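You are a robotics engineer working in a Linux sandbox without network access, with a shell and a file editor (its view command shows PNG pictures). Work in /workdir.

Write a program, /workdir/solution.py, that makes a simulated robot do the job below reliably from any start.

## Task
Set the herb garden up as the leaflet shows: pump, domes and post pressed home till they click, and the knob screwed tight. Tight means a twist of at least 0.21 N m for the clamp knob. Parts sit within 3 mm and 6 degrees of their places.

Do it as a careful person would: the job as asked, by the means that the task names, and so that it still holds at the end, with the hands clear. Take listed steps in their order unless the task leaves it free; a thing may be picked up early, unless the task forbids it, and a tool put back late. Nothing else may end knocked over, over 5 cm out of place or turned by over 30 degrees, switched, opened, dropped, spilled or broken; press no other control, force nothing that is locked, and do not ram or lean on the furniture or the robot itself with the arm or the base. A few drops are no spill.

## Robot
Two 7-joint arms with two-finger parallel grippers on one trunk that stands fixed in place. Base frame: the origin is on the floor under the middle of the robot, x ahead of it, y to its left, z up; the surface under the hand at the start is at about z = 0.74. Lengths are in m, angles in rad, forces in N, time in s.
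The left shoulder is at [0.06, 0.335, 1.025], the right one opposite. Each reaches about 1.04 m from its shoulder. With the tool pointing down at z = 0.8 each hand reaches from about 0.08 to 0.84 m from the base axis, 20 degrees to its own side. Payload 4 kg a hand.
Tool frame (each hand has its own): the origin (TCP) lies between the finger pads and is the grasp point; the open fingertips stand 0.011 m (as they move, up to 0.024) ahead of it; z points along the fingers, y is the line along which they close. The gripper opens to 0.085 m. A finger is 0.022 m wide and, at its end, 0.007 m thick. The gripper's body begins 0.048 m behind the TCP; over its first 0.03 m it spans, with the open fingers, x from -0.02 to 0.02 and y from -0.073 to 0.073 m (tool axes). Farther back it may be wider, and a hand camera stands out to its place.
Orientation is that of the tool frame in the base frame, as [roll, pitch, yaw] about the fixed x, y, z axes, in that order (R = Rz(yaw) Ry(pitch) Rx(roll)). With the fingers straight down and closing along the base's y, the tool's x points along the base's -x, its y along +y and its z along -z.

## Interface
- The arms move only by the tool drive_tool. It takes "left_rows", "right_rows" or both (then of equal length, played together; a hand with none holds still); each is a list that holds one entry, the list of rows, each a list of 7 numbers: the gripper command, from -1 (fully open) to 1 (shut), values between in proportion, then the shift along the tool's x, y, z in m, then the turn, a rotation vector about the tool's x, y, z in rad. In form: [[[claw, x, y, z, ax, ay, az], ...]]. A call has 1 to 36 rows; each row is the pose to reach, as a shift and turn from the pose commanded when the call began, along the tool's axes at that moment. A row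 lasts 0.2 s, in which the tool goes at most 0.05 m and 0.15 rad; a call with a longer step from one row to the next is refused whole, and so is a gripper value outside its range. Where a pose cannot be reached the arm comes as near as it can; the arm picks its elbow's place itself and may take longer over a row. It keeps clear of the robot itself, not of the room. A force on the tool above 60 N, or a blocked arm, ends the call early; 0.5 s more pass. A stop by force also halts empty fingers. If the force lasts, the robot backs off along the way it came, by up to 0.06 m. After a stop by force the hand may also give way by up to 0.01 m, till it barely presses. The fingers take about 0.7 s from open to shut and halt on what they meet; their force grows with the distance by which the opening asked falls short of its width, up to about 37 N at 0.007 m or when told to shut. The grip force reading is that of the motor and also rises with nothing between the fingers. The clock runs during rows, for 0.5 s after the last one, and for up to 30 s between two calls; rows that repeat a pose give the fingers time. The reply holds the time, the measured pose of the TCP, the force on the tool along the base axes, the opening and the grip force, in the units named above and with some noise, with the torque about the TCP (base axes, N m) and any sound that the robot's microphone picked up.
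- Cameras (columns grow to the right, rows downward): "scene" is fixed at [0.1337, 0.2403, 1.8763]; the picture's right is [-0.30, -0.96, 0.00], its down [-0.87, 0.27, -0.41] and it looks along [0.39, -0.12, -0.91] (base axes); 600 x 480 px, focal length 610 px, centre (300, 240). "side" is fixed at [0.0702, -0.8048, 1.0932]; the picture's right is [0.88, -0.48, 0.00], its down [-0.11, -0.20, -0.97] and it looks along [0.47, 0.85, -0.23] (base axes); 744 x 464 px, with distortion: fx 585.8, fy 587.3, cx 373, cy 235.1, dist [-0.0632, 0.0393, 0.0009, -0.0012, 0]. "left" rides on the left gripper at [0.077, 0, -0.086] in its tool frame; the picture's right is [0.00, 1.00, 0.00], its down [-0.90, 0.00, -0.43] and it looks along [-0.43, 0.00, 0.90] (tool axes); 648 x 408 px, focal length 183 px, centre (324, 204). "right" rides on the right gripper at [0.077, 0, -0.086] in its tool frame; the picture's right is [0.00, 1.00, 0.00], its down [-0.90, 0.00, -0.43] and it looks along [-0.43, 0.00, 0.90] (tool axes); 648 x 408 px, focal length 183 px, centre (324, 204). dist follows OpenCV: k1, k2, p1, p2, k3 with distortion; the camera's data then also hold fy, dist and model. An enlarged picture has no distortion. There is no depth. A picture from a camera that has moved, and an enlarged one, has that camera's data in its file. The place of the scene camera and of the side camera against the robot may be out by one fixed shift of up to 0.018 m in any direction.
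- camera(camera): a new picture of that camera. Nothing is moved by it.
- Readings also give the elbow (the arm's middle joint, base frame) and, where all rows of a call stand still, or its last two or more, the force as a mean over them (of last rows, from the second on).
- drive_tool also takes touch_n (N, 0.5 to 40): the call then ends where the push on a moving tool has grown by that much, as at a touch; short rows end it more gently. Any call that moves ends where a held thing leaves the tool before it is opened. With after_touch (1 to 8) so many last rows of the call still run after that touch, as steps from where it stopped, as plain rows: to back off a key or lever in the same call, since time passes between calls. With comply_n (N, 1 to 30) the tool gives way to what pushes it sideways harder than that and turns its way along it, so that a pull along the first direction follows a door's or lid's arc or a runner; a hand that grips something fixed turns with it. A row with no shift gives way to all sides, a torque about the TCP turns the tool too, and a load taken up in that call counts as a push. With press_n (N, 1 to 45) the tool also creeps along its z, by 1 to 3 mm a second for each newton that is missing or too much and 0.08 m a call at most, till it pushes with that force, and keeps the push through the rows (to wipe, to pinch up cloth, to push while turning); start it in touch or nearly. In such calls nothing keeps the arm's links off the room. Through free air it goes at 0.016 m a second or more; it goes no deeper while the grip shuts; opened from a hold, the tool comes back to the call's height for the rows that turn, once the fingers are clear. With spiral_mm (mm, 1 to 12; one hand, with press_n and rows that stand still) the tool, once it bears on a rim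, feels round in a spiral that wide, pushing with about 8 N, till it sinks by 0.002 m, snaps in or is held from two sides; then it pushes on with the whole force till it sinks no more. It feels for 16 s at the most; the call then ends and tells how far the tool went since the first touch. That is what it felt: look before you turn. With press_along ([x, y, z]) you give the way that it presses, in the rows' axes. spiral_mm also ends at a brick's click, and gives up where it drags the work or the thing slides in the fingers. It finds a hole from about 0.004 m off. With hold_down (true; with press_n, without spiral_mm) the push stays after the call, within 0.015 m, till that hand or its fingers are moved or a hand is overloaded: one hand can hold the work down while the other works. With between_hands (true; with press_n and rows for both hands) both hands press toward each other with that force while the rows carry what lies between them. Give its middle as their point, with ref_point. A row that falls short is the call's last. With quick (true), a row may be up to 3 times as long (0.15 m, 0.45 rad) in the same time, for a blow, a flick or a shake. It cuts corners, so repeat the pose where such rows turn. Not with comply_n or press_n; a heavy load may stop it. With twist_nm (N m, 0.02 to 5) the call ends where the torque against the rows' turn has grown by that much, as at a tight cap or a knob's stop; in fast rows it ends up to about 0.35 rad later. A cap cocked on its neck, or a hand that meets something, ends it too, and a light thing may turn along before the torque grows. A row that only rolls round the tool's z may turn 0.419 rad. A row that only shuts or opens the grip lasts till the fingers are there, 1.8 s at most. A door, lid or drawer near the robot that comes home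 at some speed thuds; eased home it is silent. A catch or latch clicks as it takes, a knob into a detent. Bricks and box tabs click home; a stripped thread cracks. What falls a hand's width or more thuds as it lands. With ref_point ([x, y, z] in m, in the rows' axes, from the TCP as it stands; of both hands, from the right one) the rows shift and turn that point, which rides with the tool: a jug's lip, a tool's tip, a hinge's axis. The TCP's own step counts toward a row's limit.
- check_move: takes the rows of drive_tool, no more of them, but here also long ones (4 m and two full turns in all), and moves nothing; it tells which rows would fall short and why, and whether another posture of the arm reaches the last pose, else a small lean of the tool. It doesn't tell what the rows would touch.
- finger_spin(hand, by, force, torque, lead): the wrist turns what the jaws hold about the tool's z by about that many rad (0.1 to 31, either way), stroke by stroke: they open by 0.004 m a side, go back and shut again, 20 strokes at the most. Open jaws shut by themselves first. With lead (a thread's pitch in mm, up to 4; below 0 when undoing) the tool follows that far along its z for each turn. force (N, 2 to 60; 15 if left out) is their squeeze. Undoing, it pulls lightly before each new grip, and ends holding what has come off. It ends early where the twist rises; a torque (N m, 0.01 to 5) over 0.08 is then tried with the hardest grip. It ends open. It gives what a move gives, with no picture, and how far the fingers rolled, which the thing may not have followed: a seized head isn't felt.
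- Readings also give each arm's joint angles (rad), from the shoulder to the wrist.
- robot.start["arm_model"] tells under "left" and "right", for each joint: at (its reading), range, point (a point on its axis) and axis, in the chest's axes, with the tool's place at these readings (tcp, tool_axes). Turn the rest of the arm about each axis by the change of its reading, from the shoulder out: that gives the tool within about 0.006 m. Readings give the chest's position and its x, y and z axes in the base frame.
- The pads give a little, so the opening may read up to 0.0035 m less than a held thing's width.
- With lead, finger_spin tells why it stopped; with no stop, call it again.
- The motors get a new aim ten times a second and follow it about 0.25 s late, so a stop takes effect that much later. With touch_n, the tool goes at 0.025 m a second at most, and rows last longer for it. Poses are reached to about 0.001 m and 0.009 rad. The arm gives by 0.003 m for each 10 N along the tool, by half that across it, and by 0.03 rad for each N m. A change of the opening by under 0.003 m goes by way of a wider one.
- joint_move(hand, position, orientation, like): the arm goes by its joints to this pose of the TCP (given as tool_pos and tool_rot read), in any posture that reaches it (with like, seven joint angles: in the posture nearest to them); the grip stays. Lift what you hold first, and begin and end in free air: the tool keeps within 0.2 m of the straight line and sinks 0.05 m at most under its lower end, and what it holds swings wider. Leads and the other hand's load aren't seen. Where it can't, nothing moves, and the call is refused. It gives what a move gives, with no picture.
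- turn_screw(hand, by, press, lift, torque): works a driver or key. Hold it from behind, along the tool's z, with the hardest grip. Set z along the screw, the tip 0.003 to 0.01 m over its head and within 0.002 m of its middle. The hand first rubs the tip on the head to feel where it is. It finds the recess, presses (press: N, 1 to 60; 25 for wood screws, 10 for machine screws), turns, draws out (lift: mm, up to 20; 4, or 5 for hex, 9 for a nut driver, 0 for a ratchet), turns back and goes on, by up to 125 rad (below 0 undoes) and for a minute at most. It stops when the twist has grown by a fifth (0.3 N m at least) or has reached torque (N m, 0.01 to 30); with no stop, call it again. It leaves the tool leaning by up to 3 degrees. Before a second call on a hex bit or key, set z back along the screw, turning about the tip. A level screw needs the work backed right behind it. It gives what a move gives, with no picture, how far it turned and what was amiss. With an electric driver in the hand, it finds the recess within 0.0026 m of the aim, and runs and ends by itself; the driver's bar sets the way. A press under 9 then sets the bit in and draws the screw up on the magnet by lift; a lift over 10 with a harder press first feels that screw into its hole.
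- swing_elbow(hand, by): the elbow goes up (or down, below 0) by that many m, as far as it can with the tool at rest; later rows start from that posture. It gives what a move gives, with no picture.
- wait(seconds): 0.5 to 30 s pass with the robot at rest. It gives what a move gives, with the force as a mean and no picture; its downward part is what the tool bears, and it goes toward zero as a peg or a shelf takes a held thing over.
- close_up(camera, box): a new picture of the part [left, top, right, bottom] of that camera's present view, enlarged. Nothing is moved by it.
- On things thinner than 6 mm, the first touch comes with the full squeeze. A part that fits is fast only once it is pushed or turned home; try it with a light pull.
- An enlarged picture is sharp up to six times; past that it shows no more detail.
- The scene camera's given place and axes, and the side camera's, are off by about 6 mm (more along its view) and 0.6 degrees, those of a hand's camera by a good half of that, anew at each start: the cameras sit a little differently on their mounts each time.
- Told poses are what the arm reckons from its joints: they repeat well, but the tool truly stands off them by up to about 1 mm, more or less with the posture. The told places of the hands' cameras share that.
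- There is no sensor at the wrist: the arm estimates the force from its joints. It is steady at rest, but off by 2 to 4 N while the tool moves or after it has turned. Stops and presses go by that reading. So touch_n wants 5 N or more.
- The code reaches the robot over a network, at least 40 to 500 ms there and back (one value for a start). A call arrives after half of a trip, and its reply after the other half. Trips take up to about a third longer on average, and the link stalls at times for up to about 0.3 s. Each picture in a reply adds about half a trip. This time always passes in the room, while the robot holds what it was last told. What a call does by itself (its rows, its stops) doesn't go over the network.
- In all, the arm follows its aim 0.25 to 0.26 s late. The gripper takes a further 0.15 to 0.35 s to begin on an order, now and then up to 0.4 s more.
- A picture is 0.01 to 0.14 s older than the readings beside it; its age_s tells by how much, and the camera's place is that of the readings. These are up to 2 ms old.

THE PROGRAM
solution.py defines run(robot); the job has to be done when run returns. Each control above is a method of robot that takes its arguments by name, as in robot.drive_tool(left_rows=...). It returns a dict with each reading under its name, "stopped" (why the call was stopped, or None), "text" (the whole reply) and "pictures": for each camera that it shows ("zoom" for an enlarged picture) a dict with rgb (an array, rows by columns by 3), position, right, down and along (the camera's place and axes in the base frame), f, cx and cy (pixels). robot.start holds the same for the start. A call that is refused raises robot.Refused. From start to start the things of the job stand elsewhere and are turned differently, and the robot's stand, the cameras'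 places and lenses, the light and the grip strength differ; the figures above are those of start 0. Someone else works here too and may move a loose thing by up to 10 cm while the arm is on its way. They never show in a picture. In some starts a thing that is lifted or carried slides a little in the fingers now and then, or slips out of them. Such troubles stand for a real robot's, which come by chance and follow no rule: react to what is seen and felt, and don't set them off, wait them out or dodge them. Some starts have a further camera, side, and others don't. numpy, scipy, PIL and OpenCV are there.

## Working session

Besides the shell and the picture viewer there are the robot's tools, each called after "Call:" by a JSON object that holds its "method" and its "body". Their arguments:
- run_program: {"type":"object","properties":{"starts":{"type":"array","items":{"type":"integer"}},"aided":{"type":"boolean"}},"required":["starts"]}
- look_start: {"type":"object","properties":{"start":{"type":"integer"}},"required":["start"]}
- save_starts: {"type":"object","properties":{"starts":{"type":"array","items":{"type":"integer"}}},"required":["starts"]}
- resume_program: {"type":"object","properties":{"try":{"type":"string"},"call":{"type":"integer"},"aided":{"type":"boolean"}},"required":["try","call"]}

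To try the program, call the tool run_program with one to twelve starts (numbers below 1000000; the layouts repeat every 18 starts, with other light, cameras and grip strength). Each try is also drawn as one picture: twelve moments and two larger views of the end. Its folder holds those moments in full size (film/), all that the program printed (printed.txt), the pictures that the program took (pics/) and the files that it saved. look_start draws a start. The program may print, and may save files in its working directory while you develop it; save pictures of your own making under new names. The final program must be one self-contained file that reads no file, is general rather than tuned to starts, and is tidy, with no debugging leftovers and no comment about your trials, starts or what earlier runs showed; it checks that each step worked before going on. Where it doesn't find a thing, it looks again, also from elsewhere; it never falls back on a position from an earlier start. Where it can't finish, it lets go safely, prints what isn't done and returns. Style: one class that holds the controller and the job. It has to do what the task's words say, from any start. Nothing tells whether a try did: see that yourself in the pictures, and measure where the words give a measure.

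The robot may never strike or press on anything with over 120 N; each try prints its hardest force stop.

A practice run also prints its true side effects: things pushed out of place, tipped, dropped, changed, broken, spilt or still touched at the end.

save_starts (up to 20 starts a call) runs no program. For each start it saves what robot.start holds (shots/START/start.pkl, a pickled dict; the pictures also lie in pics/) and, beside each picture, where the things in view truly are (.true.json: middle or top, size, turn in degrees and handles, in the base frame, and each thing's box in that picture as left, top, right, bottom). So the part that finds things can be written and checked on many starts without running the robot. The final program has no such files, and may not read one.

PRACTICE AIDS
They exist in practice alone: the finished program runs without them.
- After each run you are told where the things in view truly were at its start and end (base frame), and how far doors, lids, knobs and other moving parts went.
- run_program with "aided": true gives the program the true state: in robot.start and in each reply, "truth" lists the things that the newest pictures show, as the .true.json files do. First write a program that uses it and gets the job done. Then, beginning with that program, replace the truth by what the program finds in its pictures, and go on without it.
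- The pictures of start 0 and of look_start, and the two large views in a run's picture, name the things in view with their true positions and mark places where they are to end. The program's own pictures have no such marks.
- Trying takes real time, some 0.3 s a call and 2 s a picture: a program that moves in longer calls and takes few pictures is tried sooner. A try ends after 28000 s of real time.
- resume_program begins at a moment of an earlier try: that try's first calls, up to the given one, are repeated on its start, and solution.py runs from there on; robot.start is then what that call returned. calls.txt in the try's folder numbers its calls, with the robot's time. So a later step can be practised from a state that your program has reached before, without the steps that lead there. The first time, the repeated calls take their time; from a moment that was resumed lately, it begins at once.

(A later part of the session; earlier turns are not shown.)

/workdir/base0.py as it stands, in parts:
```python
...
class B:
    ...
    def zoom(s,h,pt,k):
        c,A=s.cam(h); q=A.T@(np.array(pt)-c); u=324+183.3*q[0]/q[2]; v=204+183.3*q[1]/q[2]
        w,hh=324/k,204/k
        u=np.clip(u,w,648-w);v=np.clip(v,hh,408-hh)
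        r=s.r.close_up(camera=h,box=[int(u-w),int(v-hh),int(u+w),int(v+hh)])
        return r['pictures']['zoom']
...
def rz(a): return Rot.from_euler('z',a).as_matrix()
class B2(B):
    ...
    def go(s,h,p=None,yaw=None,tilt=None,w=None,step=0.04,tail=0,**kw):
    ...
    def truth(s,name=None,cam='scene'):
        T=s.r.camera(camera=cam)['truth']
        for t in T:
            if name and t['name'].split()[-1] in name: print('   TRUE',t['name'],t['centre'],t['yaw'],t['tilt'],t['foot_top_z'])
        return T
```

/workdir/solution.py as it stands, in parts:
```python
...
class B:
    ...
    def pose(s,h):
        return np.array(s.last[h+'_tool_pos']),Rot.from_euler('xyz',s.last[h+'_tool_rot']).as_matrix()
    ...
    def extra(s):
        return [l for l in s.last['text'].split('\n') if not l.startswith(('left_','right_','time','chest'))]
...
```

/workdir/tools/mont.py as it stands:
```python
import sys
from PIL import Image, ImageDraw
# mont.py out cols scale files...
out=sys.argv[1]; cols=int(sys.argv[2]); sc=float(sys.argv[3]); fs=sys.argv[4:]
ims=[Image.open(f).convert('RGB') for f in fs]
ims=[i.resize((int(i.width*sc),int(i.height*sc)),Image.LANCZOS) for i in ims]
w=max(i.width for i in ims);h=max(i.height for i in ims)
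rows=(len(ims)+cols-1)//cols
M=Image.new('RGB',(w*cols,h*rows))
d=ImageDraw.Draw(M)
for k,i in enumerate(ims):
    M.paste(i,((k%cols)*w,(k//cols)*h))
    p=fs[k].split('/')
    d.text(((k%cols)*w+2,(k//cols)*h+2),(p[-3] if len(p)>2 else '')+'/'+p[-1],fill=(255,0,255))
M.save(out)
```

View /workdir/v/a.png

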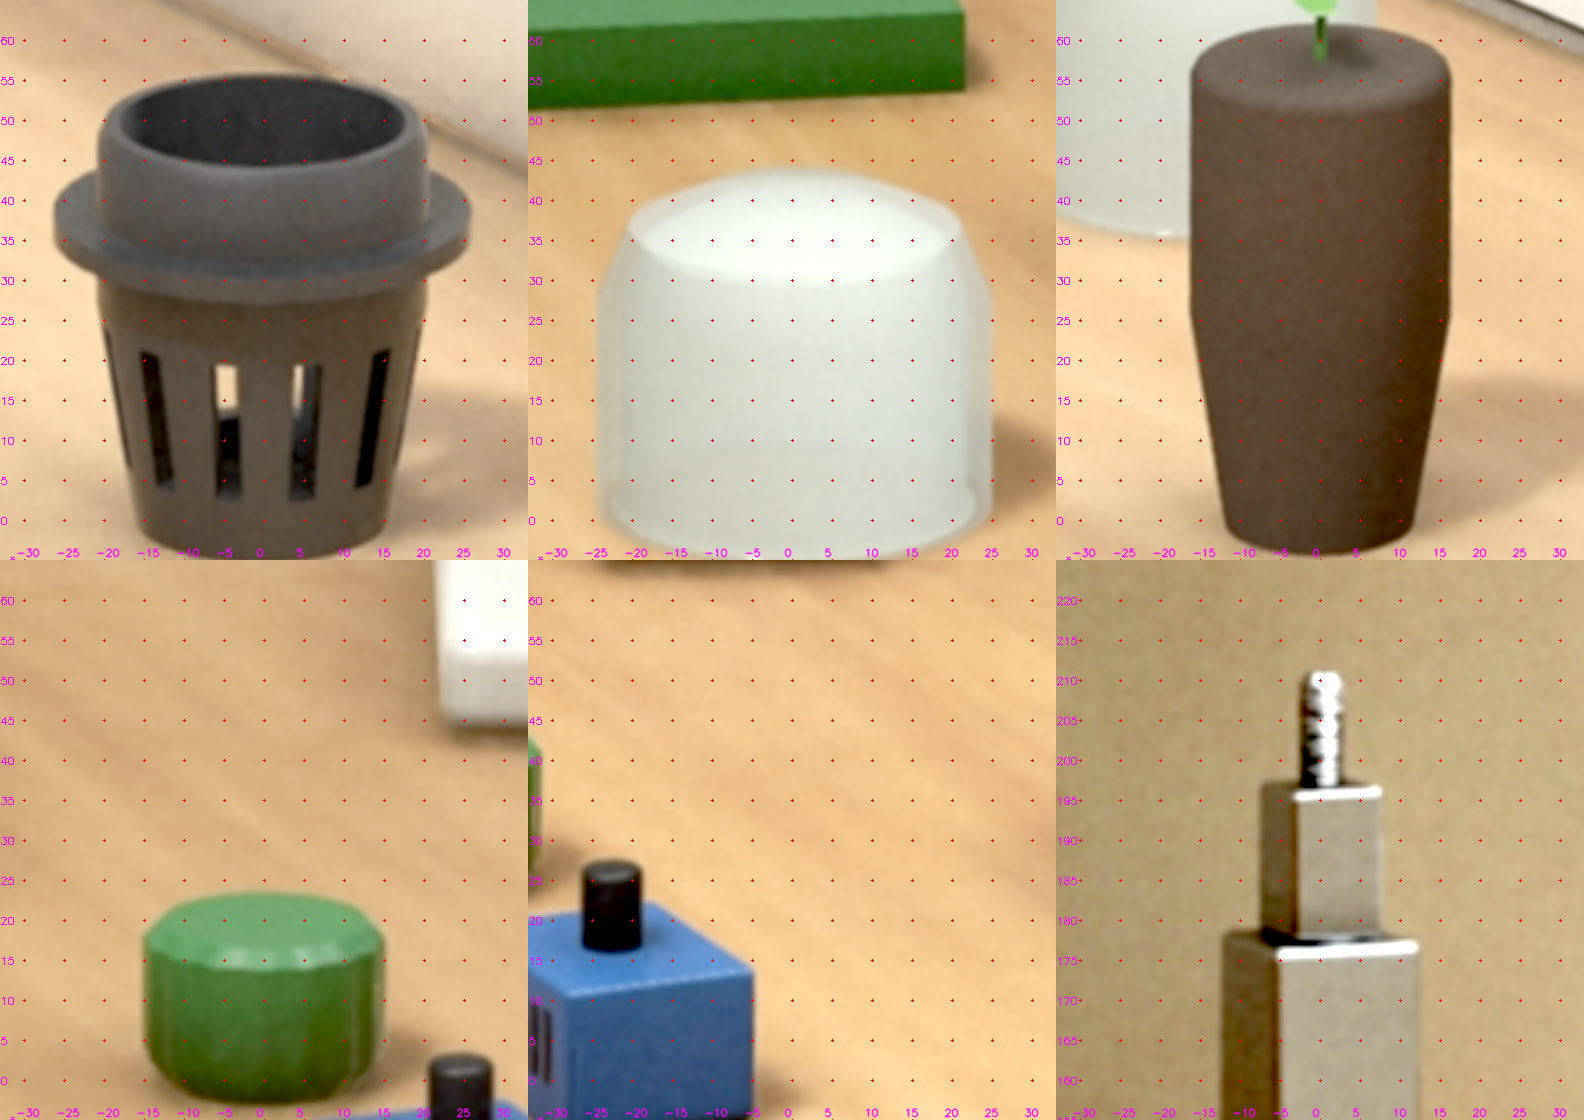

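```bash
cd /workdir
cat base0.py - > solution.py <<'E'
import sys
def run(robot):
    sys.stdout=open('log.txt','w',buffering=1)
    b=B2(robot); T=b.T
    C=lambda n,i=0:np.array([*T[n][i]['centre'][:2],0.74]); Y=lambda n:np.radians(T[n][0]['yaw'])
    U=lambda z:np.array([0,0,z/1000])
    a=Y('tank'); O=C('tank')+rz(a)@[0,-.0185,0]; TP=lambda x,y,z:O+rz(a)@np.array([x,y,z])/1000
    def pick(h,p,yaw,w,tilt=0,lift=120):
        q=b.cmd[h][0].copy(); z=max(q[2],p[2]+.12,0.93); b.go(h,[*q[:2],z]); b.go(h,[*p[:2],z],yaw,tilt,w=w); b.go(h,p+U(50)); b.zoom(h,p-U(20),3); b.go(h,p,step=.02); b.go(h,w=0); b.go(h,tail=2);b.go(h,p+U(lift),step=.02,tail=2)
    def put(h,p,yaw,name,w,press=0,hover=25,k=3):
        print('--',name)
        q=b.cmd[h][0].copy(); z=max(q[2],p[2]+hover/1000,0.92); b.go(h,[*q[:2],z]); b.go(h,[*p[:2],z],yaw); b.go(h,p+U(hover),step=.02,tail=2); b.zoom(h,p,k); b.truth(name,h)
        b.go(h,p-U(6),step=.003,touch_n=6); b.go(h,tail=2); b.truth(name,h)
        if press:
            for f in (10,18,26,34):
                L=b.go(h,tail=6,press_n=f,press_along=[float(x) for x in b.cmd[h][1].T@[0,0,-1]])
                if 'click' in L['text']: break
            b.truth(name,h)
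        if w: b.go(h,w=w); b.go(h,b.cmd[h][0]+U(40),step=.02); b.zoom(h,p-U(20),k);b.truth(name,h)
    def fingers(h):
        robot.close_up(camera=h,box=[204,190,444,341])
        b.go(h,w=0);robot.close_up(camera=h,box=[270,210,378,278]); b.go(h,w=0.085)
    b.go('right',[0.45,-0.3,1.0],0.3); b.go('right',[0.45,-0.3,0.9],tail=2);fingers('right')
    h='left'
    b.go(h,[0.45,0.3,1.0],0); b.go(h,[0.45,0.3,0.9],tail=2);fingers(h)
    pick(h,C('pump')+U(33),Y('pump')+np.pi/2,0.055)
    put(h,TP(-38,0,37),a+np.pi/2,'pump',0.042,1)
    pick(h,C('deck')+rz(Y('deck'))@[0.038,0,0]+U(24),Y('deck')-np.pi/2,0.058)
    put(h,TP(-38,0,68+24),a+np.pi/2,'deck',0.052,k=1.3)
    b.go(h,[0.5,0.35,1.0]); h='right'
    pick(h,C('basket',2)+U(61.5),0.4,0.07,0.3); put(h,TP(76,0,45+61.5),0.6,'basket',0.06,hover=45)
    pick(h,C('plug',2)+U(71),0.4,0.06,0.3); put(h,TP(76,0,48+71),0.6,'plug',0.05,hover=55)
    pick(h,C('dome',2)+U(28),0.3,0.075,0.4); put(h,TP(76,0,83+28),0.6,'dome',0.062,1)
    b.go(h,[0.45,-0.3,1.0]); h='left'
    b.go(h,C('post')+[-.08,0,.155],Y('post')+np.pi/2,1.05,w=0.06); b.zoom(h,C('post')+U(120),1.5)
    b.go(h,C('post')+U(155),step=.02); b.go(h,w=0);b.go(h,tail=2); b.go(h,C('post')+U(215),step=.01,tail=2); b.truth(('post','block'),h); b.go(h,C('post')+U(260))
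    put(h,TP(0,66.8,4+149),a+np.pi/2,'post',0,1,hover=90,k=4)
    b.go(h,w=0.06); b.go(h,b.cmd[h][0]+[-.08,0,.04]); b.zoom(h,TP(0,67,150),1.5); b.go(h,[0.55,0.35,1.0],tilt=0)
E
cp solution.py exp1.py
```

```text
(no output)
```

Call:
{"method": "run_program", "body": {"starts": [7], "aided": true}}

```text
start 7: the program ran to its end; ended at 232 s after 149 calls; force stops 0; side effects: none; picture: runs/005_start7/film.png
truly, at the start (base frame, m): herb garden tank middle [0.637, 0.171, 0.78], turned -90.0 degrees; planting deck middle [0.428, 0.459, 0.746], turned 33.0 degrees; net basket middle [0.758, -0.057, 0.765], turned 88.0 degrees; basil seed plug middle [0.424, -0.115, 0.769], turned -60.0 degrees; net basket middle [0.576, -0.347, 0.765], turned -176.0 degrees; basil seed plug middle [0.666, 0.003, 0.769], turned 78.0 degrees; net basket middle [0.509, -0.117, 0.765], turned 64.0 degrees; basil seed plug middle [0.598, -0.17, 0.769], turned -169.0 degrees; grow light hood middle [0.637, 0.442, 0.75], turned -83.0 degrees; water pump middle [0.419, 0.162, 0.755], turned -23.0 degrees; grow dome middle [0.758, 0.2, 0.76], turned 117.0 degrees; grow dome middle [0.511, 0.112, 0.76], turned 49.0 degrees; grow dome middle [0.795, -0.179, 0.76], turned -77.0 degrees; lamp post middle [0.776, 0.365, 0.847], turned -90.0 degrees; clamp knob middle [0.501, 0.188, 0.75], turned -139.0 degrees; packing block middle [0.776, 0.365, 0.757], turned -90.0 degrees
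truly, at the end (base frame, m): herb garden tank middle [0.637, 0.17, 0.78], turned -90.0 degrees; planting deck middle [0.619, 0.17, 0.814], turned 90.0 degrees; net basket middle [0.758, -0.057, 0.765], turned 88.0 degrees; basil seed plug middle [0.424, -0.115, 0.769], turned -60.0 degrees; net basket middle [0.576, -0.347, 0.765], turned -176.0 degrees; basil seed plug middle [0.666, 0.003, 0.769], turned 78.0 degrees; net basket middle [0.62, 0.095, 0.809], turned 79.0 degrees; basil seed plug middle [0.618, 0.096, 0.817], turned -161.0 degrees; grow light hood middle [0.637, 0.442, 0.75], turned -83.0 degrees; water pump middle [0.619, 0.208, 0.763], turned -89.0 degrees; grow dome middle [0.758, 0.2, 0.76], turned 117.0 degrees; grow dome middle [0.511, 0.112, 0.76], turned 49.0 degrees; grow dome middle [0.745, -0.211, 0.76], turned -75.0 degrees; lamp post middle [0.685, 0.17, 0.887], turned -89.0 degrees; clamp knob middle [0.501, 0.188, 0.75], turned -139.0 degrees; packing block middle [0.776, 0.365, 0.757], turned -90.0 degrees
```

```bash
cd /workdir; ls runs/005*; grep -v "0.74, 0.7[5-9]" runs/005_start7/log.txt | sed -E 's/ +/ /g; s/ M \[[^]]*\]//; s/\] \[[-0-9. ]*\] F/] F/' | awk '/^--/{n=0} {n++} !(n==2||n==3)' | tail -n +14 | cut -c1-260
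```

```text
calls.txt
film
film.png
log.txt
pics
printed.txt
solution.py
-- pump
t42.6 l [0.6183 0.2091 0.802 ] e [-0.2 0.1 0. ] F [3.6, 5.2, -8.7] w 0.032 36.1 []
 TRUE water pump [0.618, 0.209, 0.784] -90.0 0 [0.769, 0.799]
t46.1 l [0.619 0.2088 0.7824] e [ 0.5 -0.2 11.4] F [-0.2, -0.4, 0.6] w 0.032 35.9 ["stopped in row 9 (left hand): the force on the tool changed by as much as was asked; the commanded pose now lies on the row's line, as far along as the tool got"]
t47.5 l [0.6189 0.2092 0.7824] e [-0.1 0.4 0. ] F [-0.7, -1.1, 0.0] w 0.032 35.6 []
 TRUE water pump [0.619, 0.209, 0.764] -90.0 0 [0.749, 0.78]
t50.1 l [0.6188 0.2083 0.7809] e [-0.2 -0.5 -1.5] F [-4.1, -1.6, 11.3] w 0.032 35.4 ['heard: snap']
t52.2 l [0.6189 0.2083 0.7808] e [ 0.1 0. -0.1] F [-5.2, 0.2, 16.9] w 0.032 35.9 []
t54.5 l [0.619 0.2082 0.7808] e [ 0.1 -0.1 0. ] F [-8.8, 0.7, 24.6] w 0.032 35.3 []
t56.7 l [0.619 0.2082 0.7808] e [0. 0. 0.] F [-11.8, 1.7, 32.9] w 0.032 36.1 []
 TRUE water pump [0.619, 0.208, 0.763] -90.0 0 [0.748, 0.778]
t59.4 l [0.6202 0.2082 0.7751] e [ 1.2 0. -5.7] F [-4.3, 0.4, 22.4] w 0.0435 6.3 []
t60.9 l [0.6195 0.2089 0.7846] e [ -0.7 0.7 -30.5] F [2.4, -0.6, 1.7] w 0.0406 0.1 ['stopped in row 3 (left hand): the held thing left the tool; the commanded pose is now the measured one']
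 TRUE water pump [0.619, 0.208, 0.763] -90.0 0 [0.748, 0.778]
t63.4 l [0.6189 0.2095 0.9281] e [-0.6 0.6 -1.9] F [0.6, -1.3, -0.2] w 0.0419 0.0 []
t66.6 l [0.4607 0.4792 0.9297] e [ 0.8 -0.5 -0.3] F [0.3, -0.5, 1.9] w 0.0579 0.1 []
t68.7 l [0.4586 0.4812 0.8135] e [-1.3 1.5 -0.5] F [0.4, -0.7, 1.8] w 0.0579 0.0 []
t70.5 l [0.4586 0.4805 0.7641] e [-1.3 0.8 0.1] F [-0.2, -0.9, 2.0] w 0.0579 0.1 []
t72.6 l [0.4585 0.4808 0.7646] e [-1.4 1.1 0.6] F [-0.8, -0.1, 1.2] w 0.0349 35.6 []
t74.0 l [0.4586 0.4809 0.7648] e [-1.3 1.2 0.8] F [-0.9, -2.0, 2.6] w 0.0349 35.6 []
t76.4 l [0.4592 0.4807 0.8842] e [-0.7 1. 0.2] F [0.2, -2.0, -0.2] w 0.0349 35.6 []
-- deck
t81.8 l [0.6178 0.2099 0.8556] e [-0.7 0.9 -1.4] F [0.7, -1.1, -0.8] w 0.0349 35.8 []
 TRUE planting deck [0.618, 0.173, 0.831] 90.0 1 [0.822, 0.839]
t84.7 l [0.6186 0.2102 0.8471] e [ 0.1 1.2 21.1] F [-0.4, 0.7, 0.0] w 0.0349 35.0 ["stopped in row 6 (left hand): the force on the tool changed by as much as was asked; the commanded pose now lies on the row's line, as far along as the tool got"]
t86.2 l [0.6187 0.2102 0.8488] e [0.1 0. 1.7] F [2.0, 1.3, 2.2] w 0.0349 36.0 []
 TRUE planting deck [0.618, 0.173, 0.824] 90.0 1 [0.817, 0.832]
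t88.4 l [0.6184 0.2099 0.8484] e [-0.2 -0.3 1.3] F [-0.4, 0.0, 1.1] w 0.0518 0.0 []
t89.8 l [0.6184 0.2106 0.8877] e [-0.2 0.4 0.6] F [-0.8, 1.1, -0.3] w 0.0518 0.0 []
 TRUE planting deck [0.618, 0.172, 0.82] 90.0 3 [0.808, 0.832]
t92.8 l [0.4996 0.351 0.9985] e [-0.4 1. -1.5] F [-0.6, -0.1, -0.4] w 0.0518 0.1 []
t93.8 r [ 0.4496 -0.3001 0.9303] e [-0.4 -0.1 0.3] F [0.7, 4.5, 0.4] w 0.0851 0.0 []
t96.3 r [ 0.5081 -0.1177 0.93 ] e [-0.9 -0.7 0. ] F [0.2, 5.5, 1.9] w 0.0701 0.0 []
t98.2 r [ 0.5086 -0.1168 0.8524] e [-0.4 0.2 0.9] F [-0.7, 5.7, 2.1] w 0.0701 0.1 []
t100.0 r [ 0.5083 -0.1165 0.8019] e [-0.7 0.5 0.4] F [-0.9, 5.4, 2.4] w 0.0701 0.0 []
t102.3 r [ 0.5088 -0.1162 0.8035] e [-0.2 0.8 2. ] F [-0.8, 4.2, 5.7] w 0.0413 36.0 []
t103.6 r [ 0.5088 -0.1161 0.8035] e [-0.2 0.9 2. ] F [-0.7, 4.3, 5.7] w 0.0413 35.4 []
t106.0 r [ 0.5083 -0.1167 0.9222] e [-0.7 0.3 0.7] F [0.1, 5.2, 1.5] w 0.0413 35.6 []
-- basket
t112.1 r [0.6175 0.0955 0.8924] e [-1. 0.5 0.9] F [-0.4, 5.1, 1.7] w 0.0406 34.5 []
 TRUE net basket [0.618, 0.096, 0.854] 79.0 5 [0.826, 0.882]
t117.4 r [0.6183 0.096 0.8505] e [-0.2 1. 10. ] F [1.4, 0.6, 0.3] w 0.0406 33.7 ["stopped in row 18 (right hand): the force on the tool changed by as much as was asked; the commanded pose now lies on the row's line, as far along as the tool got"]
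t118.9 r [0.6178 0.0956 0.8505] e [-0.5 -0.4 0. ] F [0.6, 0.0, -0.9] w 0.0406 34.4 []
 TRUE net basket [0.618, 0.096, 0.812] 79.0 2 [0.786, 0.839]
t120.9 r [0.6179 0.0956 0.8508] e [-0.4 -0.4 0.3] F [0.8, 0.0, -0.5] w 0.0602 0.1 []
t122.3 r [0.6177 0.0953 0.8902] e [-0.6 -0.7 -0.3] F [0.4, -0.9, 1.2] w 0.0602 0.1 []
 TRUE net basket [0.617, 0.096, 0.809] 79.0 0 [0.784, 0.834]
t124.5 r [0.6174 0.0954 0.9311] e [-0.9 -0.6 0.1] F [0.1, -0.1, -0.7] w 0.0602 0.1 []
t126.6 r [ 0.5972 -0.1701 0.9316] e [-0.8 -0.1 0.6] F [-0.2, 0.0, 0.4] w 0.0602 0.1 []
t127.8 r [ 0.5976 -0.1701 0.8624] e [-0.4 -0.1 1.4] F [0.0, -0.3, 0.0] w 0.0602 0.0 []
t129.5 r [ 0.598 -0.17 0.8114] e [0. 0. 0.4] F [0.0, 0.0, 0.0] w 0.0602 0.1 []
t131.3 r [ 0.5979 -0.1703 0.8119] e [-0.1 -0.3 0.9] F [0.1, -0.3, 0.3] w 0.032 36.3 []
t132.7 r [ 0.5979 -0.1703 0.8119] e [-0.1 -0.3 0.9] F [0.3, -0.2, 0.3] w 0.032 35.7 []
t135.1 r [ 0.5979 -0.1701 0.9323] e [-0.1 -0.1 1.3] F [-0.2, 0.1, -0.8] w 0.032 36.2 []
-- plug
t139.7 r [0.6178 0.0951 0.9139] e [-0.7 0.1 -0.1] F [0.1, -0.6, -0.2] w 0.032 35.8 []
 TRUE basil seed plug [0.618, 0.096, 0.871] -158.0 0 [0.842, 0.9]
t145.7 r [0.6183 0.0949 0.8599] e [-0.2 -0.1 6.9] F [0.3, 1.2, 0.7] w 0.032 35.8 ["stopped in row 21 (right hand): the force on the tool changed by as much as was asked; the commanded pose now lies on the row's line, as far along as the tool got"]
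t147.1 r [0.6183 0.095 0.8599] e [0. 0.1 0. ] F [0.2, 1.2, 0.8] w 0.032 36.0 []
 TRUE basil seed plug [0.619, 0.096, 0.817] -158.0 0 [0.788, 0.846]
t149.0 r [0.6183 0.095 0.8599] e [0. 0.1 0. ] F [0.6, 1.3, 0.5] w 0.0499 0.0 []
t150.4 r [0.6179 0.0949 0.9001] e [-0.4 0. 0.2] F [0.3, 1.7, 0.1] w 0.0499 0.1 []
 TRUE basil seed plug [0.618, 0.096, 0.817] -158.0 0 [0.788, 0.846]
t152.3 r [0.6177 0.0949 0.9289] e [-0.6 0. -1.1] F [-0.3, 1.2, -0.9] w 0.0496 0.1 []
t154.9 r [ 0.7944 -0.1786 0.9297] e [-0.6 0.4 -0.3] F [1.3, 1.7, 0.5] w 0.0749 0.1 []
t156.4 r [ 0.7945 -0.1793 0.8179] e [-0.5 -0.3 -0.1] F [0.2, 1.3, 0.4] w 0.0749 0.0 []
t158.3 r [ 0.7946 -0.1794 0.7679] e [-0.4 -0.4 -0.1] F [0.1, 0.7, 0.4] w 0.0749 0.0 []
t160.3 r [ 0.7944 -0.1794 0.7676] e [-0.6 -0.4 -0.4] F [0.2, 0.7, 0.4] w 0.0 29.0 []
t161.7 r [ 0.7944 -0.1794 0.7676] e [-0.6 -0.4 -0.4] F [0.1, 0.8, 0.2] w 0.0 29.6 []
t164.1 r [ 0.7947 -0.1794 0.8876] e [-0.3 -0.4 -0.4] F [0.4, 0.5, 0.9] w 0.0 28.4 []
-- dome
t169.5 r [0.6184 0.0951 0.8755] e [-0.1 0.1 -0.5] F [-0.2, 0.5, 0.3] w 0.0 29.0 []
t172.1 r [0.6183 0.095 0.8719] e [-0.2 -0. 26.9] F [0.0, 0.4, 1.1] w 0.0 26.1 ["stopped in row 5 (right hand): the force on the tool changed by as much as was asked; the commanded pose now lies on the row's line, as far along as the tool got"]
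t173.5 r [0.6182 0.095 0.8719] e [-0.1 0. 0. ] F [0.6, 0.4, 0.0] w 0.0 29.2 []
t176.1 r [0.6194 0.0959 0.872 ] e [1.1 0.9 0.1] F [-1.2, -1.4, 10.4] w 0.0 25.7 []
t178.3 r [0.6198 0.0963 0.8721] e [0.4 0.4 0.1] F [-3.4, -3.1, 17.8] w 0.0 25.8 []
t180.4 r [0.6202 0.0967 0.872 ] e [ 0.4 0.4 -0.1] F [-5.7, -5.0, 26.3] w 0.0 25.6 []
t182.6 r [0.6208 0.0971 0.8718] e [ 0.6 0.4 -0.2] F [-8.6, -7.1, 34.1] w 0.0 25.5 []
t185.6 r [0.6193 0.098 0.8482] e [ -1.5 0.9 -23.6] F [0.7, 2.2, 8.1] w 0.0666 2.9 []
t187.0 r [0.6177 0.0943 0.8595] e [ -1.6 -3.7 -28.7] F [1.3, 0.0, 0.7] w 0.0678 0.1 ['stopped in row 3 (right hand): the held thing left the tool; the commanded pose is now the measured one']
t191.2 r [ 0.4499 -0.3003 0.9993] e [-0.1 -0.3 -0.7] F [0.9, -0.4, 0.3] w 0.0624 0.1 []
t194.2 l [0.6943 0.3655 0.8927] e [-1.7 0.5 -2.3] F [-1.0, 1.5, 1.0] w 0.0602 0.1 []
t196.4 l [0.7743 0.3648 0.8923] e [-1.7 -0.2 -2.7] F [-2.0, 2.5, 1.4] w 0.0602 0.1 []
t198.0 l [0.7744 0.3655 0.892 ] e [-1.6 0.5 -3. ] F [-1.2, 2.3, 1.5] w 0.0198 36.1 []
t199.3 l [0.7744 0.3655 0.892 ] e [-1.6 0.5 -3. ] F [-1.1, 2.3, 1.4] w 0.0198 36.0 []
t201.7 l [0.7751 0.3662 0.9519] e [-0.9 1.2 -3.1] F [-0.6, 1.7, 0.1] w 0.0198 36.0 []
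 TRUE lamp post [0.777, 0.366, 0.907] -90.0 0 [0.806, 1.009]
t203.3 l [0.7749 0.3668 0.9969] e [-1.1 1.8 -3.1] F [-0.5, 1.6, -0.9] w 0.0198 35.8 []
-- post
t207.8 l [0.6844 0.172 0.983 ] e [-0.9 1. 0. ] F [-0.8, 2.3, 0.4] w 0.0198 35.9 []
 TRUE lamp post [0.686, 0.172, 0.939] -90.0 1 [0.837, 1.04]
t213.4 l [0.6845 0.1719 0.9323] e [-0.8 0.9 45.3] F [-0.7, 0.7, -0.6] w 0.0198 35.7 ["stopped in row 20 (left hand): the force on the tool changed by as much as was asked; the commanded pose now lies on the row's line, as far along as the tool got"]
t214.8 l [0.684 0.1714 0.9323] e [-0.5 -0.5 0. ] F [-1.6, -1.4, -0.6] w 0.0198 35.7 []
 TRUE lamp post [0.686, 0.171, 0.888] -90.0 1 [0.786, 0.99]
t217.3 l [0.6832 0.1703 0.9311] e [-1.3 -1.6 -1.2] F [-7.2, -1.1, 9.4] w 0.0198 35.3 ['heard: snap']
t219.6 l [0.6842 0.1705 0.9311] e [1. 0.2 0. ] F [-8.7, -0.1, 17.5] w 0.0198 35.9 []
t221.7 l [0.6855 0.1702 0.931 ] e [ 1.3 -0.3 -0.1] F [-7.7, -0.7, 24.9] w 0.0198 35.6 []
t223.9 l [0.6876 0.1705 0.9304] e [ 2.1 0.3 -0.6] F [-8.9, -0.1, 33.2] w 0.0198 35.6 []
 TRUE lamp post [0.689, 0.17, 0.887] -90.0 1 [0.785, 0.989]
t227.2 l [0.6841 0.1718 0.9043] e [ -3.5 1.3 -26.1] F [-0.9, -0.5, -1.2] w 0.0608 0.0 []
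t228.8 l [0.6038 0.1721 0.9441] e [-0.3 0.3 -0.2] F [0.3, -0.2, -0.7] w 0.0608 0.0 []
t232.2 l [0.5501 0.35 1.0008] e [0.1 0. 0.8] F [0.4, -1.2, -2.2] w 0.0608 0.0 []
```

```bash
cd /workdir
python3 - <<'E'
s=open('exp1.py').read()
i=s.index("    b.go('right',[0.45,-0.3,1.0],0.3)")
s=s[:i].replace("b=B2(robot); T=b.T","b=B2(robot); T={}\n    for t in b.truth(): T.setdefault(t['name'].split()[-1],[]).append(t)")
s=s.replace("""L=b.go(h,tail=6,press_n=f,press_along=[float(x) for x in b.cmd[h][1].T@[0,0,-1]])""","L=b.go(h,b.cmd[h][0]-U(30),step=.003,touch_n=f)").replace("'click' in","'snap' in")
s+='''
    h='right'
    i=int(np.argmin([t['centre'][0] for t in T['dome']]))
    b.go('left',[0.45,0.45,1.0])
    pick(h,C('dome',i)+U(28),0.6,0.075,0.2); put(h,TP(76,0,82+28),0.6,'dome',0.062,1)
    b.go(h,[0.45,-0.3,1.0]); h='left'
    g=TP(0,66.8,125)
    b.go(h,g+[-.08,0.03,.1],-0.0,1.0,w=.06);b.go(h,g+[-.06,0,.04]); b.go(h,g,step=.02); b.go(h,w=0); d=np.array([-.04,.05,0]); b.go(h,g+d,step=.006); b.go(h,w=.06); b.go(h,g+d+[-.06,0,.04]); b.go(h,[0.55,0.4,1.0],tilt=0)
    T['tank']=[t for t in b.truth(('tank','post'),h) if 'tank' in t['name']]
    a=Y('tank'); O=C('tank')+rz(a)@[0,-.0185,0]
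    pick(h,C('hood')+rz(Y('hood'))@[0,.006,0]+U(26),Y('hood')+np.pi/2,0.055)
    b.zoom(h,b.cmd[h][0],1.5)
    b.go(h,[0.58,0.42,1.03]);put(h,TP(0,36,215+26),a+np.pi/2,'hood',0.055,hover=45)
    b.go(h,[0.6,0.22,1.03]);b.go(h,[0.47,0.18,1.03],2.0)
    pick(h,C('knob')+U(27),2.0,0.055)
    b.go(h,[0.47,0.18,1.03]);put(h,TP(0,66.8,235+27),1.0,'knob',0,hover=25,k=4)
    for k in range(3):
        b.go(h,yaw=1.0-(k+1)*1.0,press_n=4,twist_nm=0.3); b.truth('knob',h)
    for k in range(2):
        b.last=robot.finger_spin(hand=h,by=25,force=20,torque=0.3,lead=1.25); print(b.last['time'],b.pose(h)[0],b.extra()); b.truth(('knob','tank'),h)
'''
open('solution.py','w').write(s)
E
```

```text
(no output)
```

Call:
{"method": "resume_program", "body": {"try": "005_start7", "call": 149, "aided": true}}

```text
start 7: the program ran to its end; ended at 363 s after 88 calls; force stops 1, the hardest at 75 N; side effects: herb post is still touched; picture: runs/006_start7/film.png
truly, at the start (base frame, m): herb garden tank middle [0.637, 0.171, 0.78], turned -90.0 degrees; planting deck middle [0.428, 0.459, 0.746], turned 33.0 degrees; net basket middle [0.758, -0.057, 0.765], turned 88.0 degrees; basil seed plug middle [0.424, -0.115, 0.769], turned -60.0 degrees; net basket middle [0.576, -0.347, 0.765], turned -176.0 degrees; basil seed plug middle [0.666, 0.003, 0.769], turned 78.0 degrees; net basket middle [0.509, -0.117, 0.765], turned 64.0 degrees; basil seed plug middle [0.598, -0.17, 0.769], turned -169.0 degrees; grow light hood middle [0.637, 0.442, 0.75], turned -83.0 degrees; water pump middle [0.419, 0.162, 0.755], turned -23.0 degrees; grow dome middle [0.758, 0.2, 0.76], turned 117.0 degrees; grow dome middle [0.511, 0.112, 0.76], turned 49.0 degrees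; grow dome middle [0.795, -0.179, 0.76], turned -77.0 degrees; lamp post middle [0.776, 0.365, 0.847], turned -90.0 degrees; clamp knob middle [0.501, 0.188, 0.75], turned -139.0 degrees; packing block middle [0.776, 0.365, 0.757], turned -90.0 degrees
truly, at the end (base frame, m): herb garden tank middle [0.599, 0.205, 0.78], turned -90.0 degrees; planting deck middle [0.581, 0.204, 0.814], turned 90.0 degrees; net basket middle [0.758, -0.057, 0.765], turned 88.0 degrees; basil seed plug middle [0.424, -0.115, 0.769], turned -60.0 degrees; net basket middle [0.576, -0.347, 0.765], turned -176.0 degrees; basil seed plug middle [0.666, 0.003, 0.769], turned 78.0 degrees; net basket middle [0.58, 0.129, 0.809], turned 81.0 degrees; basil seed plug middle [0.581, 0.13, 0.817], turned -157.0 degrees; grow light hood middle [0.557, 0.211, 0.831], turned -52.0 degrees; water pump middle [0.581, 0.242, 0.763], turned -89.0 degrees; grow dome middle [0.758, 0.2, 0.76], turned 117.0 degrees; grow dome middle [0.58, 0.129, 0.843], turned 51.0 degrees; grow dome middle [0.745, -0.211, 0.76], turned -75.0 degrees; lamp post middle [0.647, 0.205, 0.887], turned -89.0 degrees; clamp knob middle [0.501, 0.188, 0.75], turned -139.0 degrees; packing block middle [0.776, 0.365, 0.757], turned -90.0 degrees
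```

```bash
cd /workdir; grep -v "0.74, 0.7[5-9]" runs/006*/log.txt | sed -E 's/ +/ /g; s/\] \[[-0-9. ]*\] F/] F/; s/the force on the tool changed.*got/TOUCH/' | awk '/^--/{n=0;on=1;k=$2} {n++} on&&(n==1||(n>3&&(n<15||k=="knob")))' | cut -c1-420
```

```text
-- dome
t252.3 r [0.6186 0.0942 0.8751] e [0.1 0.2 0.1] F [2.0, 0.8, -1.2] M [-0.1, 0.34, 0.04] w 0.0506 35.5 []
 TRUE grow dome [0.618, 0.094, 0.867] 49.0 0 [0.847, 0.887]
t256.2 r [0.6186 0.0943 0.8514] e [0.1 0.3 7.4] F [-1.0, -0.6, 1.1] M [0.08, -0.12, 0.18] w 0.0506 35.4 ['heard: snap', "stopped in row 11 (right hand): TOUCH"]
t257.6 r [0.6186 0.0943 0.8514] e [0. 0. 0.] F [-1.1, -0.8, 0.6] M [0.04, -0.12, 0.2] w 0.0506 35.5 []
 TRUE grow dome [0.618, 0.094, 0.843] 49.0 0 [0.823, 0.863]
t259.8 r [0.6191 0.0948 0.8515] e [ 0.5 0.5 30.1] F [-0.1, 0.2, 0.7] M [0.07, -0.07, -0.2] w 0.0506 34.8 ["stopped in row 5 (right hand): TOUCH"]
t262.1 r [0.6184 0.0943 0.8514] e [-0.7 -0.5 29.9] F [0.5, -0.2, 0.7] M [0.1, 0.02, -0.1] w 0.0506 36.0 ["stopped in row 7 (right hand): TOUCH"]
t264.8 r [0.6189 0.0941 0.8517] e [ 0.5 -0.2 30.3] F [1.4, -1.0, 1.7] M [0.1, 0.06, 0.1] w 0.0506 35.5 ["stopped in row 9 (right hand): TOUCH"]
t267.9 r [0.619 0.0947 0.8515] e [ 0.1 0.6 29.8] F [-0.3, 0.1, 3.2] M [0.0, 0.05, -0.06] w 0.0506 35.4 ["stopped in row 11 (right hand): TOUCH"]
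 TRUE grow dome [0.619, 0.095, 0.843] 50.0 1 [0.823, 0.864]
t269.9 r [0.6184 0.0936 0.8503] e [-0.6 -1.1 -1.2] F [-0.8, -0.2, 0.6] M [0.0, 0.05, 0.03] w 0.0621 0.1 []
-- hood
t312.2 l [0.6163 0.2143 1.0268] e [-0.2 -0. 0.8] F [0.3, -0.1, -2.7] M [0.01, -0.15, 0.38] w 0.0326 35.4 []
 TRUE grow light hood [0.611, 0.214, 1.007] -90.0 6 [0.987, 1.028]
t315.4 l [0.6167 0.2138 1.014 ] e [ 0.2 -0.5 39. ] F [-0.8, -0.7, 0.4] M [0.16, 0.02, 0.07] w 0.0323 35.9 ["stopped in row 7 (left hand): TOUCH"]
t316.8 l [0.6166 0.2139 1.0143] e [-0.1 0.1 0.3] F [0.1, -1.2, 0.0] M [0.19, -0.01, -0.04] w 0.0323 36.0 []
 TRUE grow light hood [0.611, 0.214, 0.995] -89.0 6 [0.975, 1.016]
t318.6 l [0.6166 0.2139 1.0143] e [-0.1 0.1 0.3] F [-0.1, -0.8, -0.1] M [0.33, 0.02, -0.13] w 0.0557 0.0 []
t320.2 l [0.6163 0.2141 1.0541] e [-0.4 0.3 0.1] F [-0.1, -1.4, -0.8] M [0.21, 0.02, 0.09] w 0.0557 0.2 []
 TRUE grow light hood [0.566, 0.211, 0.831] -62.0 174 [0.816, 0.846]
t322.0 l [0.5997 0.2202 1.0304] e [-0.3 0.2 0.4] F [-0.3, -1.5, 0.1] M [0.3, 0.13, -0.03] w 0.0557 0.1 []
t326.0 l [0.4692 0.1806 1.0299] e [-0.8 0.6 -0.1] F [-2.3, -4.2, 3.8] M [0.62, -0.2, -0.04] w 0.0557 0.2 []
t327.1 l [0.4699 0.1805 1.03 ] e [-0.1 0.5 0. ] F [-2.1, -4.1, 3.9] M [0.72, -0.24, -0.19] w 0.0557 0.1 []
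-- knob
t343.3 l [0.6479 0.217 1.0233] e [ 0.6 2.2 -3.7] F [-1.5, -1.3, 2.0] M [0.26, -0.09, 0.0] w 0.0336 18.4 ['stops so far: 1, the hardest at 75 N']
t346.9 l [0.6475 0.2152 0.9961] e [0.2 0.4 0.1] F [0.4, -1.2, 0.3] M [0.29, -0.08, -0.04] w 0.0336 17.5 ['stops so far: 1, the hardest at 75 N']
t348.3 l [0.6476 0.2153 0.9966] e [0.3 0.5 0.6] F [0.8, -1.1, 0.2] M [0.37, 0.08, 0.0] w 0.0336 17.9 ['stops so far: 1, the hardest at 75 N']
t351.1 l [0.6477 0.2148 0.9827] e [ 0.4 -0. -13.3] F [0.7, -0.5, 0.1] M [0.18, -0.01, 0.05] w 0.0336 17.6 ['stops so far: 1, the hardest at 75 N']
t354.7 l [0.6508 0.2161 0.9827] e [3.1 1.3 0. ] F [6.5, 0.1, 5.2] M [0.26, -0.03, 0.06] w 0.0336 18.3 ['stops so far: 1, the hardest at 75 N']
t357.5 l [0.6499 0.2155 0.9802] e [-0.9 -0.6 -2.5] F [3.7, -2.1, 5.3] M [0.36, -0.06, -0.1] w 0.0336 17.5 ['stops so far: 1, the hardest at 75 N']
360.2 [0.65 0.2156 0.9802] ['stops so far: 1, the hardest at 75 N', 'fingers rolled: 0.0', 'strokes: 0', 'stopped: the jaws are shut, and hold nothing']
 TRUE herb garden tank [0.599, 0.205, 0.78] -90.0 0 [0.74, 0.82]
362.9 [0.65 0.2156 0.9802] ['stops so far: 1, the hardest at 75 N', 'fingers rolled: 0.0', 'strokes: 0', 'stopped: the jaws are shut, and hold nothing']
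 TRUE herb garden tank [0.599, 0.205, 0.78] -90.0 0 [0.74, 0.82]
```

```bash
cd /workdir; grep -B2 -m1 "75 N" runs/006*/log.txt | cut -c1-400; cp solution.py exp2.py; python3 - <<'E'
s=open('exp2.py').read()
i=s.index("    h='right'\n    i=int(np.argmin")
s=s[:i]+'''
    h='left'
    H=C('hood'); y=Y('hood')
    def watch():
        for k in range(3):
            b.truth('hood',h); robot.wait(seconds=6)
    for off,yaw,w in [([0,.004,0.0245],y+np.pi/2,.055),([-.029,-.030,0.0235],y,.065)]:
        print('== grip',off)
        pick(h,H+rz(y)@off,yaw,w,lift=50); watch(); b.zoom(h,b.cmd[h][0]-U(20),1.5); b.go(h,H+rz(y)@off,step=.005); b.go(h,w=w)
    b.go(h,[0.6,0.42,1.0])
    g=TP(0,66.8,125)
    b.go(h,g+[-.08,0.03,.1],-0.0,1.0,w=.06);b.go(h,g+[-.06,0,.04]); b.go(h,g,step=.02); b.go(h,w=0); d=np.array([-.02,.04,0]); b.go(h,g+d,step=.006); b.go(h,w=.06); b.go(h,g+d+[-.06,0,.04]); b.go(h,[0.55,0.3,1.0],tilt=0)
    T['tank']=[t for t in b.truth(('tank','post'),h) if 'tank' in t['name']]
    a=Y('tank'); O=C('tank')+rz(a)@[0,-.0185,0]
'''
open('solution.py','w').write(s)
E
```

```text
t328.1 l [0.5009 0.1882 1.0305] e [-0.1  0.2  0.5] [ 3.  3. -1.] F [-1.4, -4.3, 5.1] M [0.92, -0.04, -0.11] w 0.0557 0.0 []
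t330.1 l [0.5091 0.1899 0.8286] e [ 8.1  1.9 11.6] [  5. -32.   6.] F [3.5, -0.8, 22.5] M [0.86, -0.74, 0.03] w 0.0624 8.2 []
t331.9 l [0.5134 0.1899 0.8261] e [12.4  1.9 59.1] [  22. -102.   13.] F [-1.8, -5.0, 10.8] M [0.69, -0.08, -0.11] w 0.0608 1.5 ['stops so far: 1, the hardest at 75 N', 'stopped in row 3 (left hand): the force on the tool passed its limit at 75 N (the readings are from after the stop); the commanded pose is now the measured one']
```

Call:
{"method": "resume_program", "body": {"try": "005_start7", "call": 149, "aided": true}}

```text
start 7: the program ran to its end; ended at 334 s after 45 calls; force stops 0; side effects: none; picture: runs/007_start7/film.png
truly, at the start (base frame, m): herb garden tank middle [0.637, 0.171, 0.78], turned -90.0 degrees; planting deck middle [0.428, 0.459, 0.746], turned 33.0 degrees; net basket middle [0.758, -0.057, 0.765], turned 88.0 degrees; basil seed plug middle [0.424, -0.115, 0.769], turned -60.0 degrees; net basket middle [0.576, -0.347, 0.765], turned -176.0 degrees; basil seed plug middle [0.666, 0.003, 0.769], turned 78.0 degrees; net basket middle [0.509, -0.117, 0.765], turned 64.0 degrees; basil seed plug middle [0.598, -0.17, 0.769], turned -169.0 degrees; grow light hood middle [0.637, 0.442, 0.75], turned -83.0 degrees; water pump middle [0.419, 0.162, 0.755], turned -23.0 degrees; grow dome middle [0.758, 0.2, 0.76], turned 117.0 degrees; grow dome middle [0.511, 0.112, 0.76], turned 49.0 degrees; grow dome middle [0.795, -0.179, 0.76], turned -77.0 degrees; lamp post middle [0.776, 0.365, 0.847], turned -90.0 degrees; clamp knob middle [0.501, 0.188, 0.75], turned -139.0 degrees; packing block middle [0.776, 0.365, 0.757], turned -90.0 degrees
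truly, at the end (base frame, m): herb garden tank middle [0.618, 0.204, 0.78], turned -89.0 degrees; planting deck middle [0.6, 0.203, 0.814], turned 91.0 degrees; net basket middle [0.758, -0.057, 0.765], turned 88.0 degrees; basil seed plug middle [0.424, -0.115, 0.769], turned -60.0 degrees; net basket middle [0.576, -0.347, 0.765], turned -176.0 degrees; basil seed plug middle [0.666, 0.003, 0.769], turned 78.0 degrees; net basket middle [0.602, 0.129, 0.809], turned 80.0 degrees; basil seed plug middle [0.6, 0.129, 0.817], turned -160.0 degrees; grow light hood middle [0.637, 0.443, 0.75], turned -84.0 degrees; water pump middle [0.599, 0.241, 0.763], turned -88.0 degrees; grow dome middle [0.758, 0.2, 0.76], turned 117.0 degrees; grow dome middle [0.511, 0.112, 0.76], turned 49.0 degrees; grow dome middle [0.745, -0.211, 0.76], turned -75.0 degrees; lamp post middle [0.666, 0.205, 0.887], turned -88.0 degrees; clamp knob middle [0.501, 0.188, 0.75], turned -139.0 degrees; packing block middle [0.776, 0.365, 0.757], turned -90.0 degrees
```

```bash
cd /workdir; grep -B1 -E "TRUE|==" runs/007*/log.txt | cut -c1-200; F=($(ls runs/005_start7/pics/*zoom.png)); G=($(ls runs/006_start7/pics/*zoom.png)); K=($(ls runs/007_start7/pics/*zoom.png));python3 tools/mont.py v/a.png 3 0.8 ${F[5]} ${F[8]} ${F[11]} ${F[14]} ${G[1]} ${F[19]} ${F[20]} ${G[5]} ${K[1]}
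```

```text
== grip [0, 0.004, 0.0245]
--
t243.5 l [0.6415 0.4422 0.814 ] e [ 0.5 -0.3 -0.5] [-4.  2.  5.] F [-0.2, -1.8, -3.0] M [0.28, -0.14, 0.34] w 0.032 35.9 []
   TRUE grow light hood [0.636, 0.442, 0.8] -83.0 0 [0.79, 0.81]
   TRUE grow light hood [0.636, 0.442, 0.8] -83.0 0 [0.79, 0.81]
   TRUE grow light hood [0.636, 0.442, 0.8] -83.0 0 [0.79, 0.81]
--
t269.9 l [0.6411 0.4422 0.7641] e [ 0.1 -0.3 -0.4] [-4.  2.  5.] F [0.2, -2.0, -2.4] M [0.36, 0.1, 0.41] w 0.055 0.1 []
== grip [-0.029, -0.03, 0.0235]
--
t285.1 l [0.6038 0.4665 0.8128] e [ 0.1 -0.6 -0.7] [-2.  0. -0.] F [0.4, -3.3, -1.2] M [0.6, 0.02, 0.24] w 0.0442 35.8 []
   TRUE grow light hood [0.637, 0.441, 0.801] -83.0 0 [0.791, 0.811]
   TRUE grow light hood [0.637, 0.441, 0.8] -83.0 0 [0.79, 0.81]
   TRUE grow light hood [0.637, 0.441, 0.8] -83.0 0 [0.79, 0.81]
--
t333.6 l [0.5504 0.2994 1.0013] e [ 0.4 -0.6  1.3] [-4.  5. -2.] F [-0.4, -2.4, -1.8] M [0.23, -0.04, 0.51] w 0.0602 0.1 []
   TRUE herb garden tank [0.618, 0.204, 0.78] -89.0 0 [0.74, 0.82]
   TRUE lamp post [0.666, 0.205, 0.887] -88.0 0 [0.785, 0.988]
```

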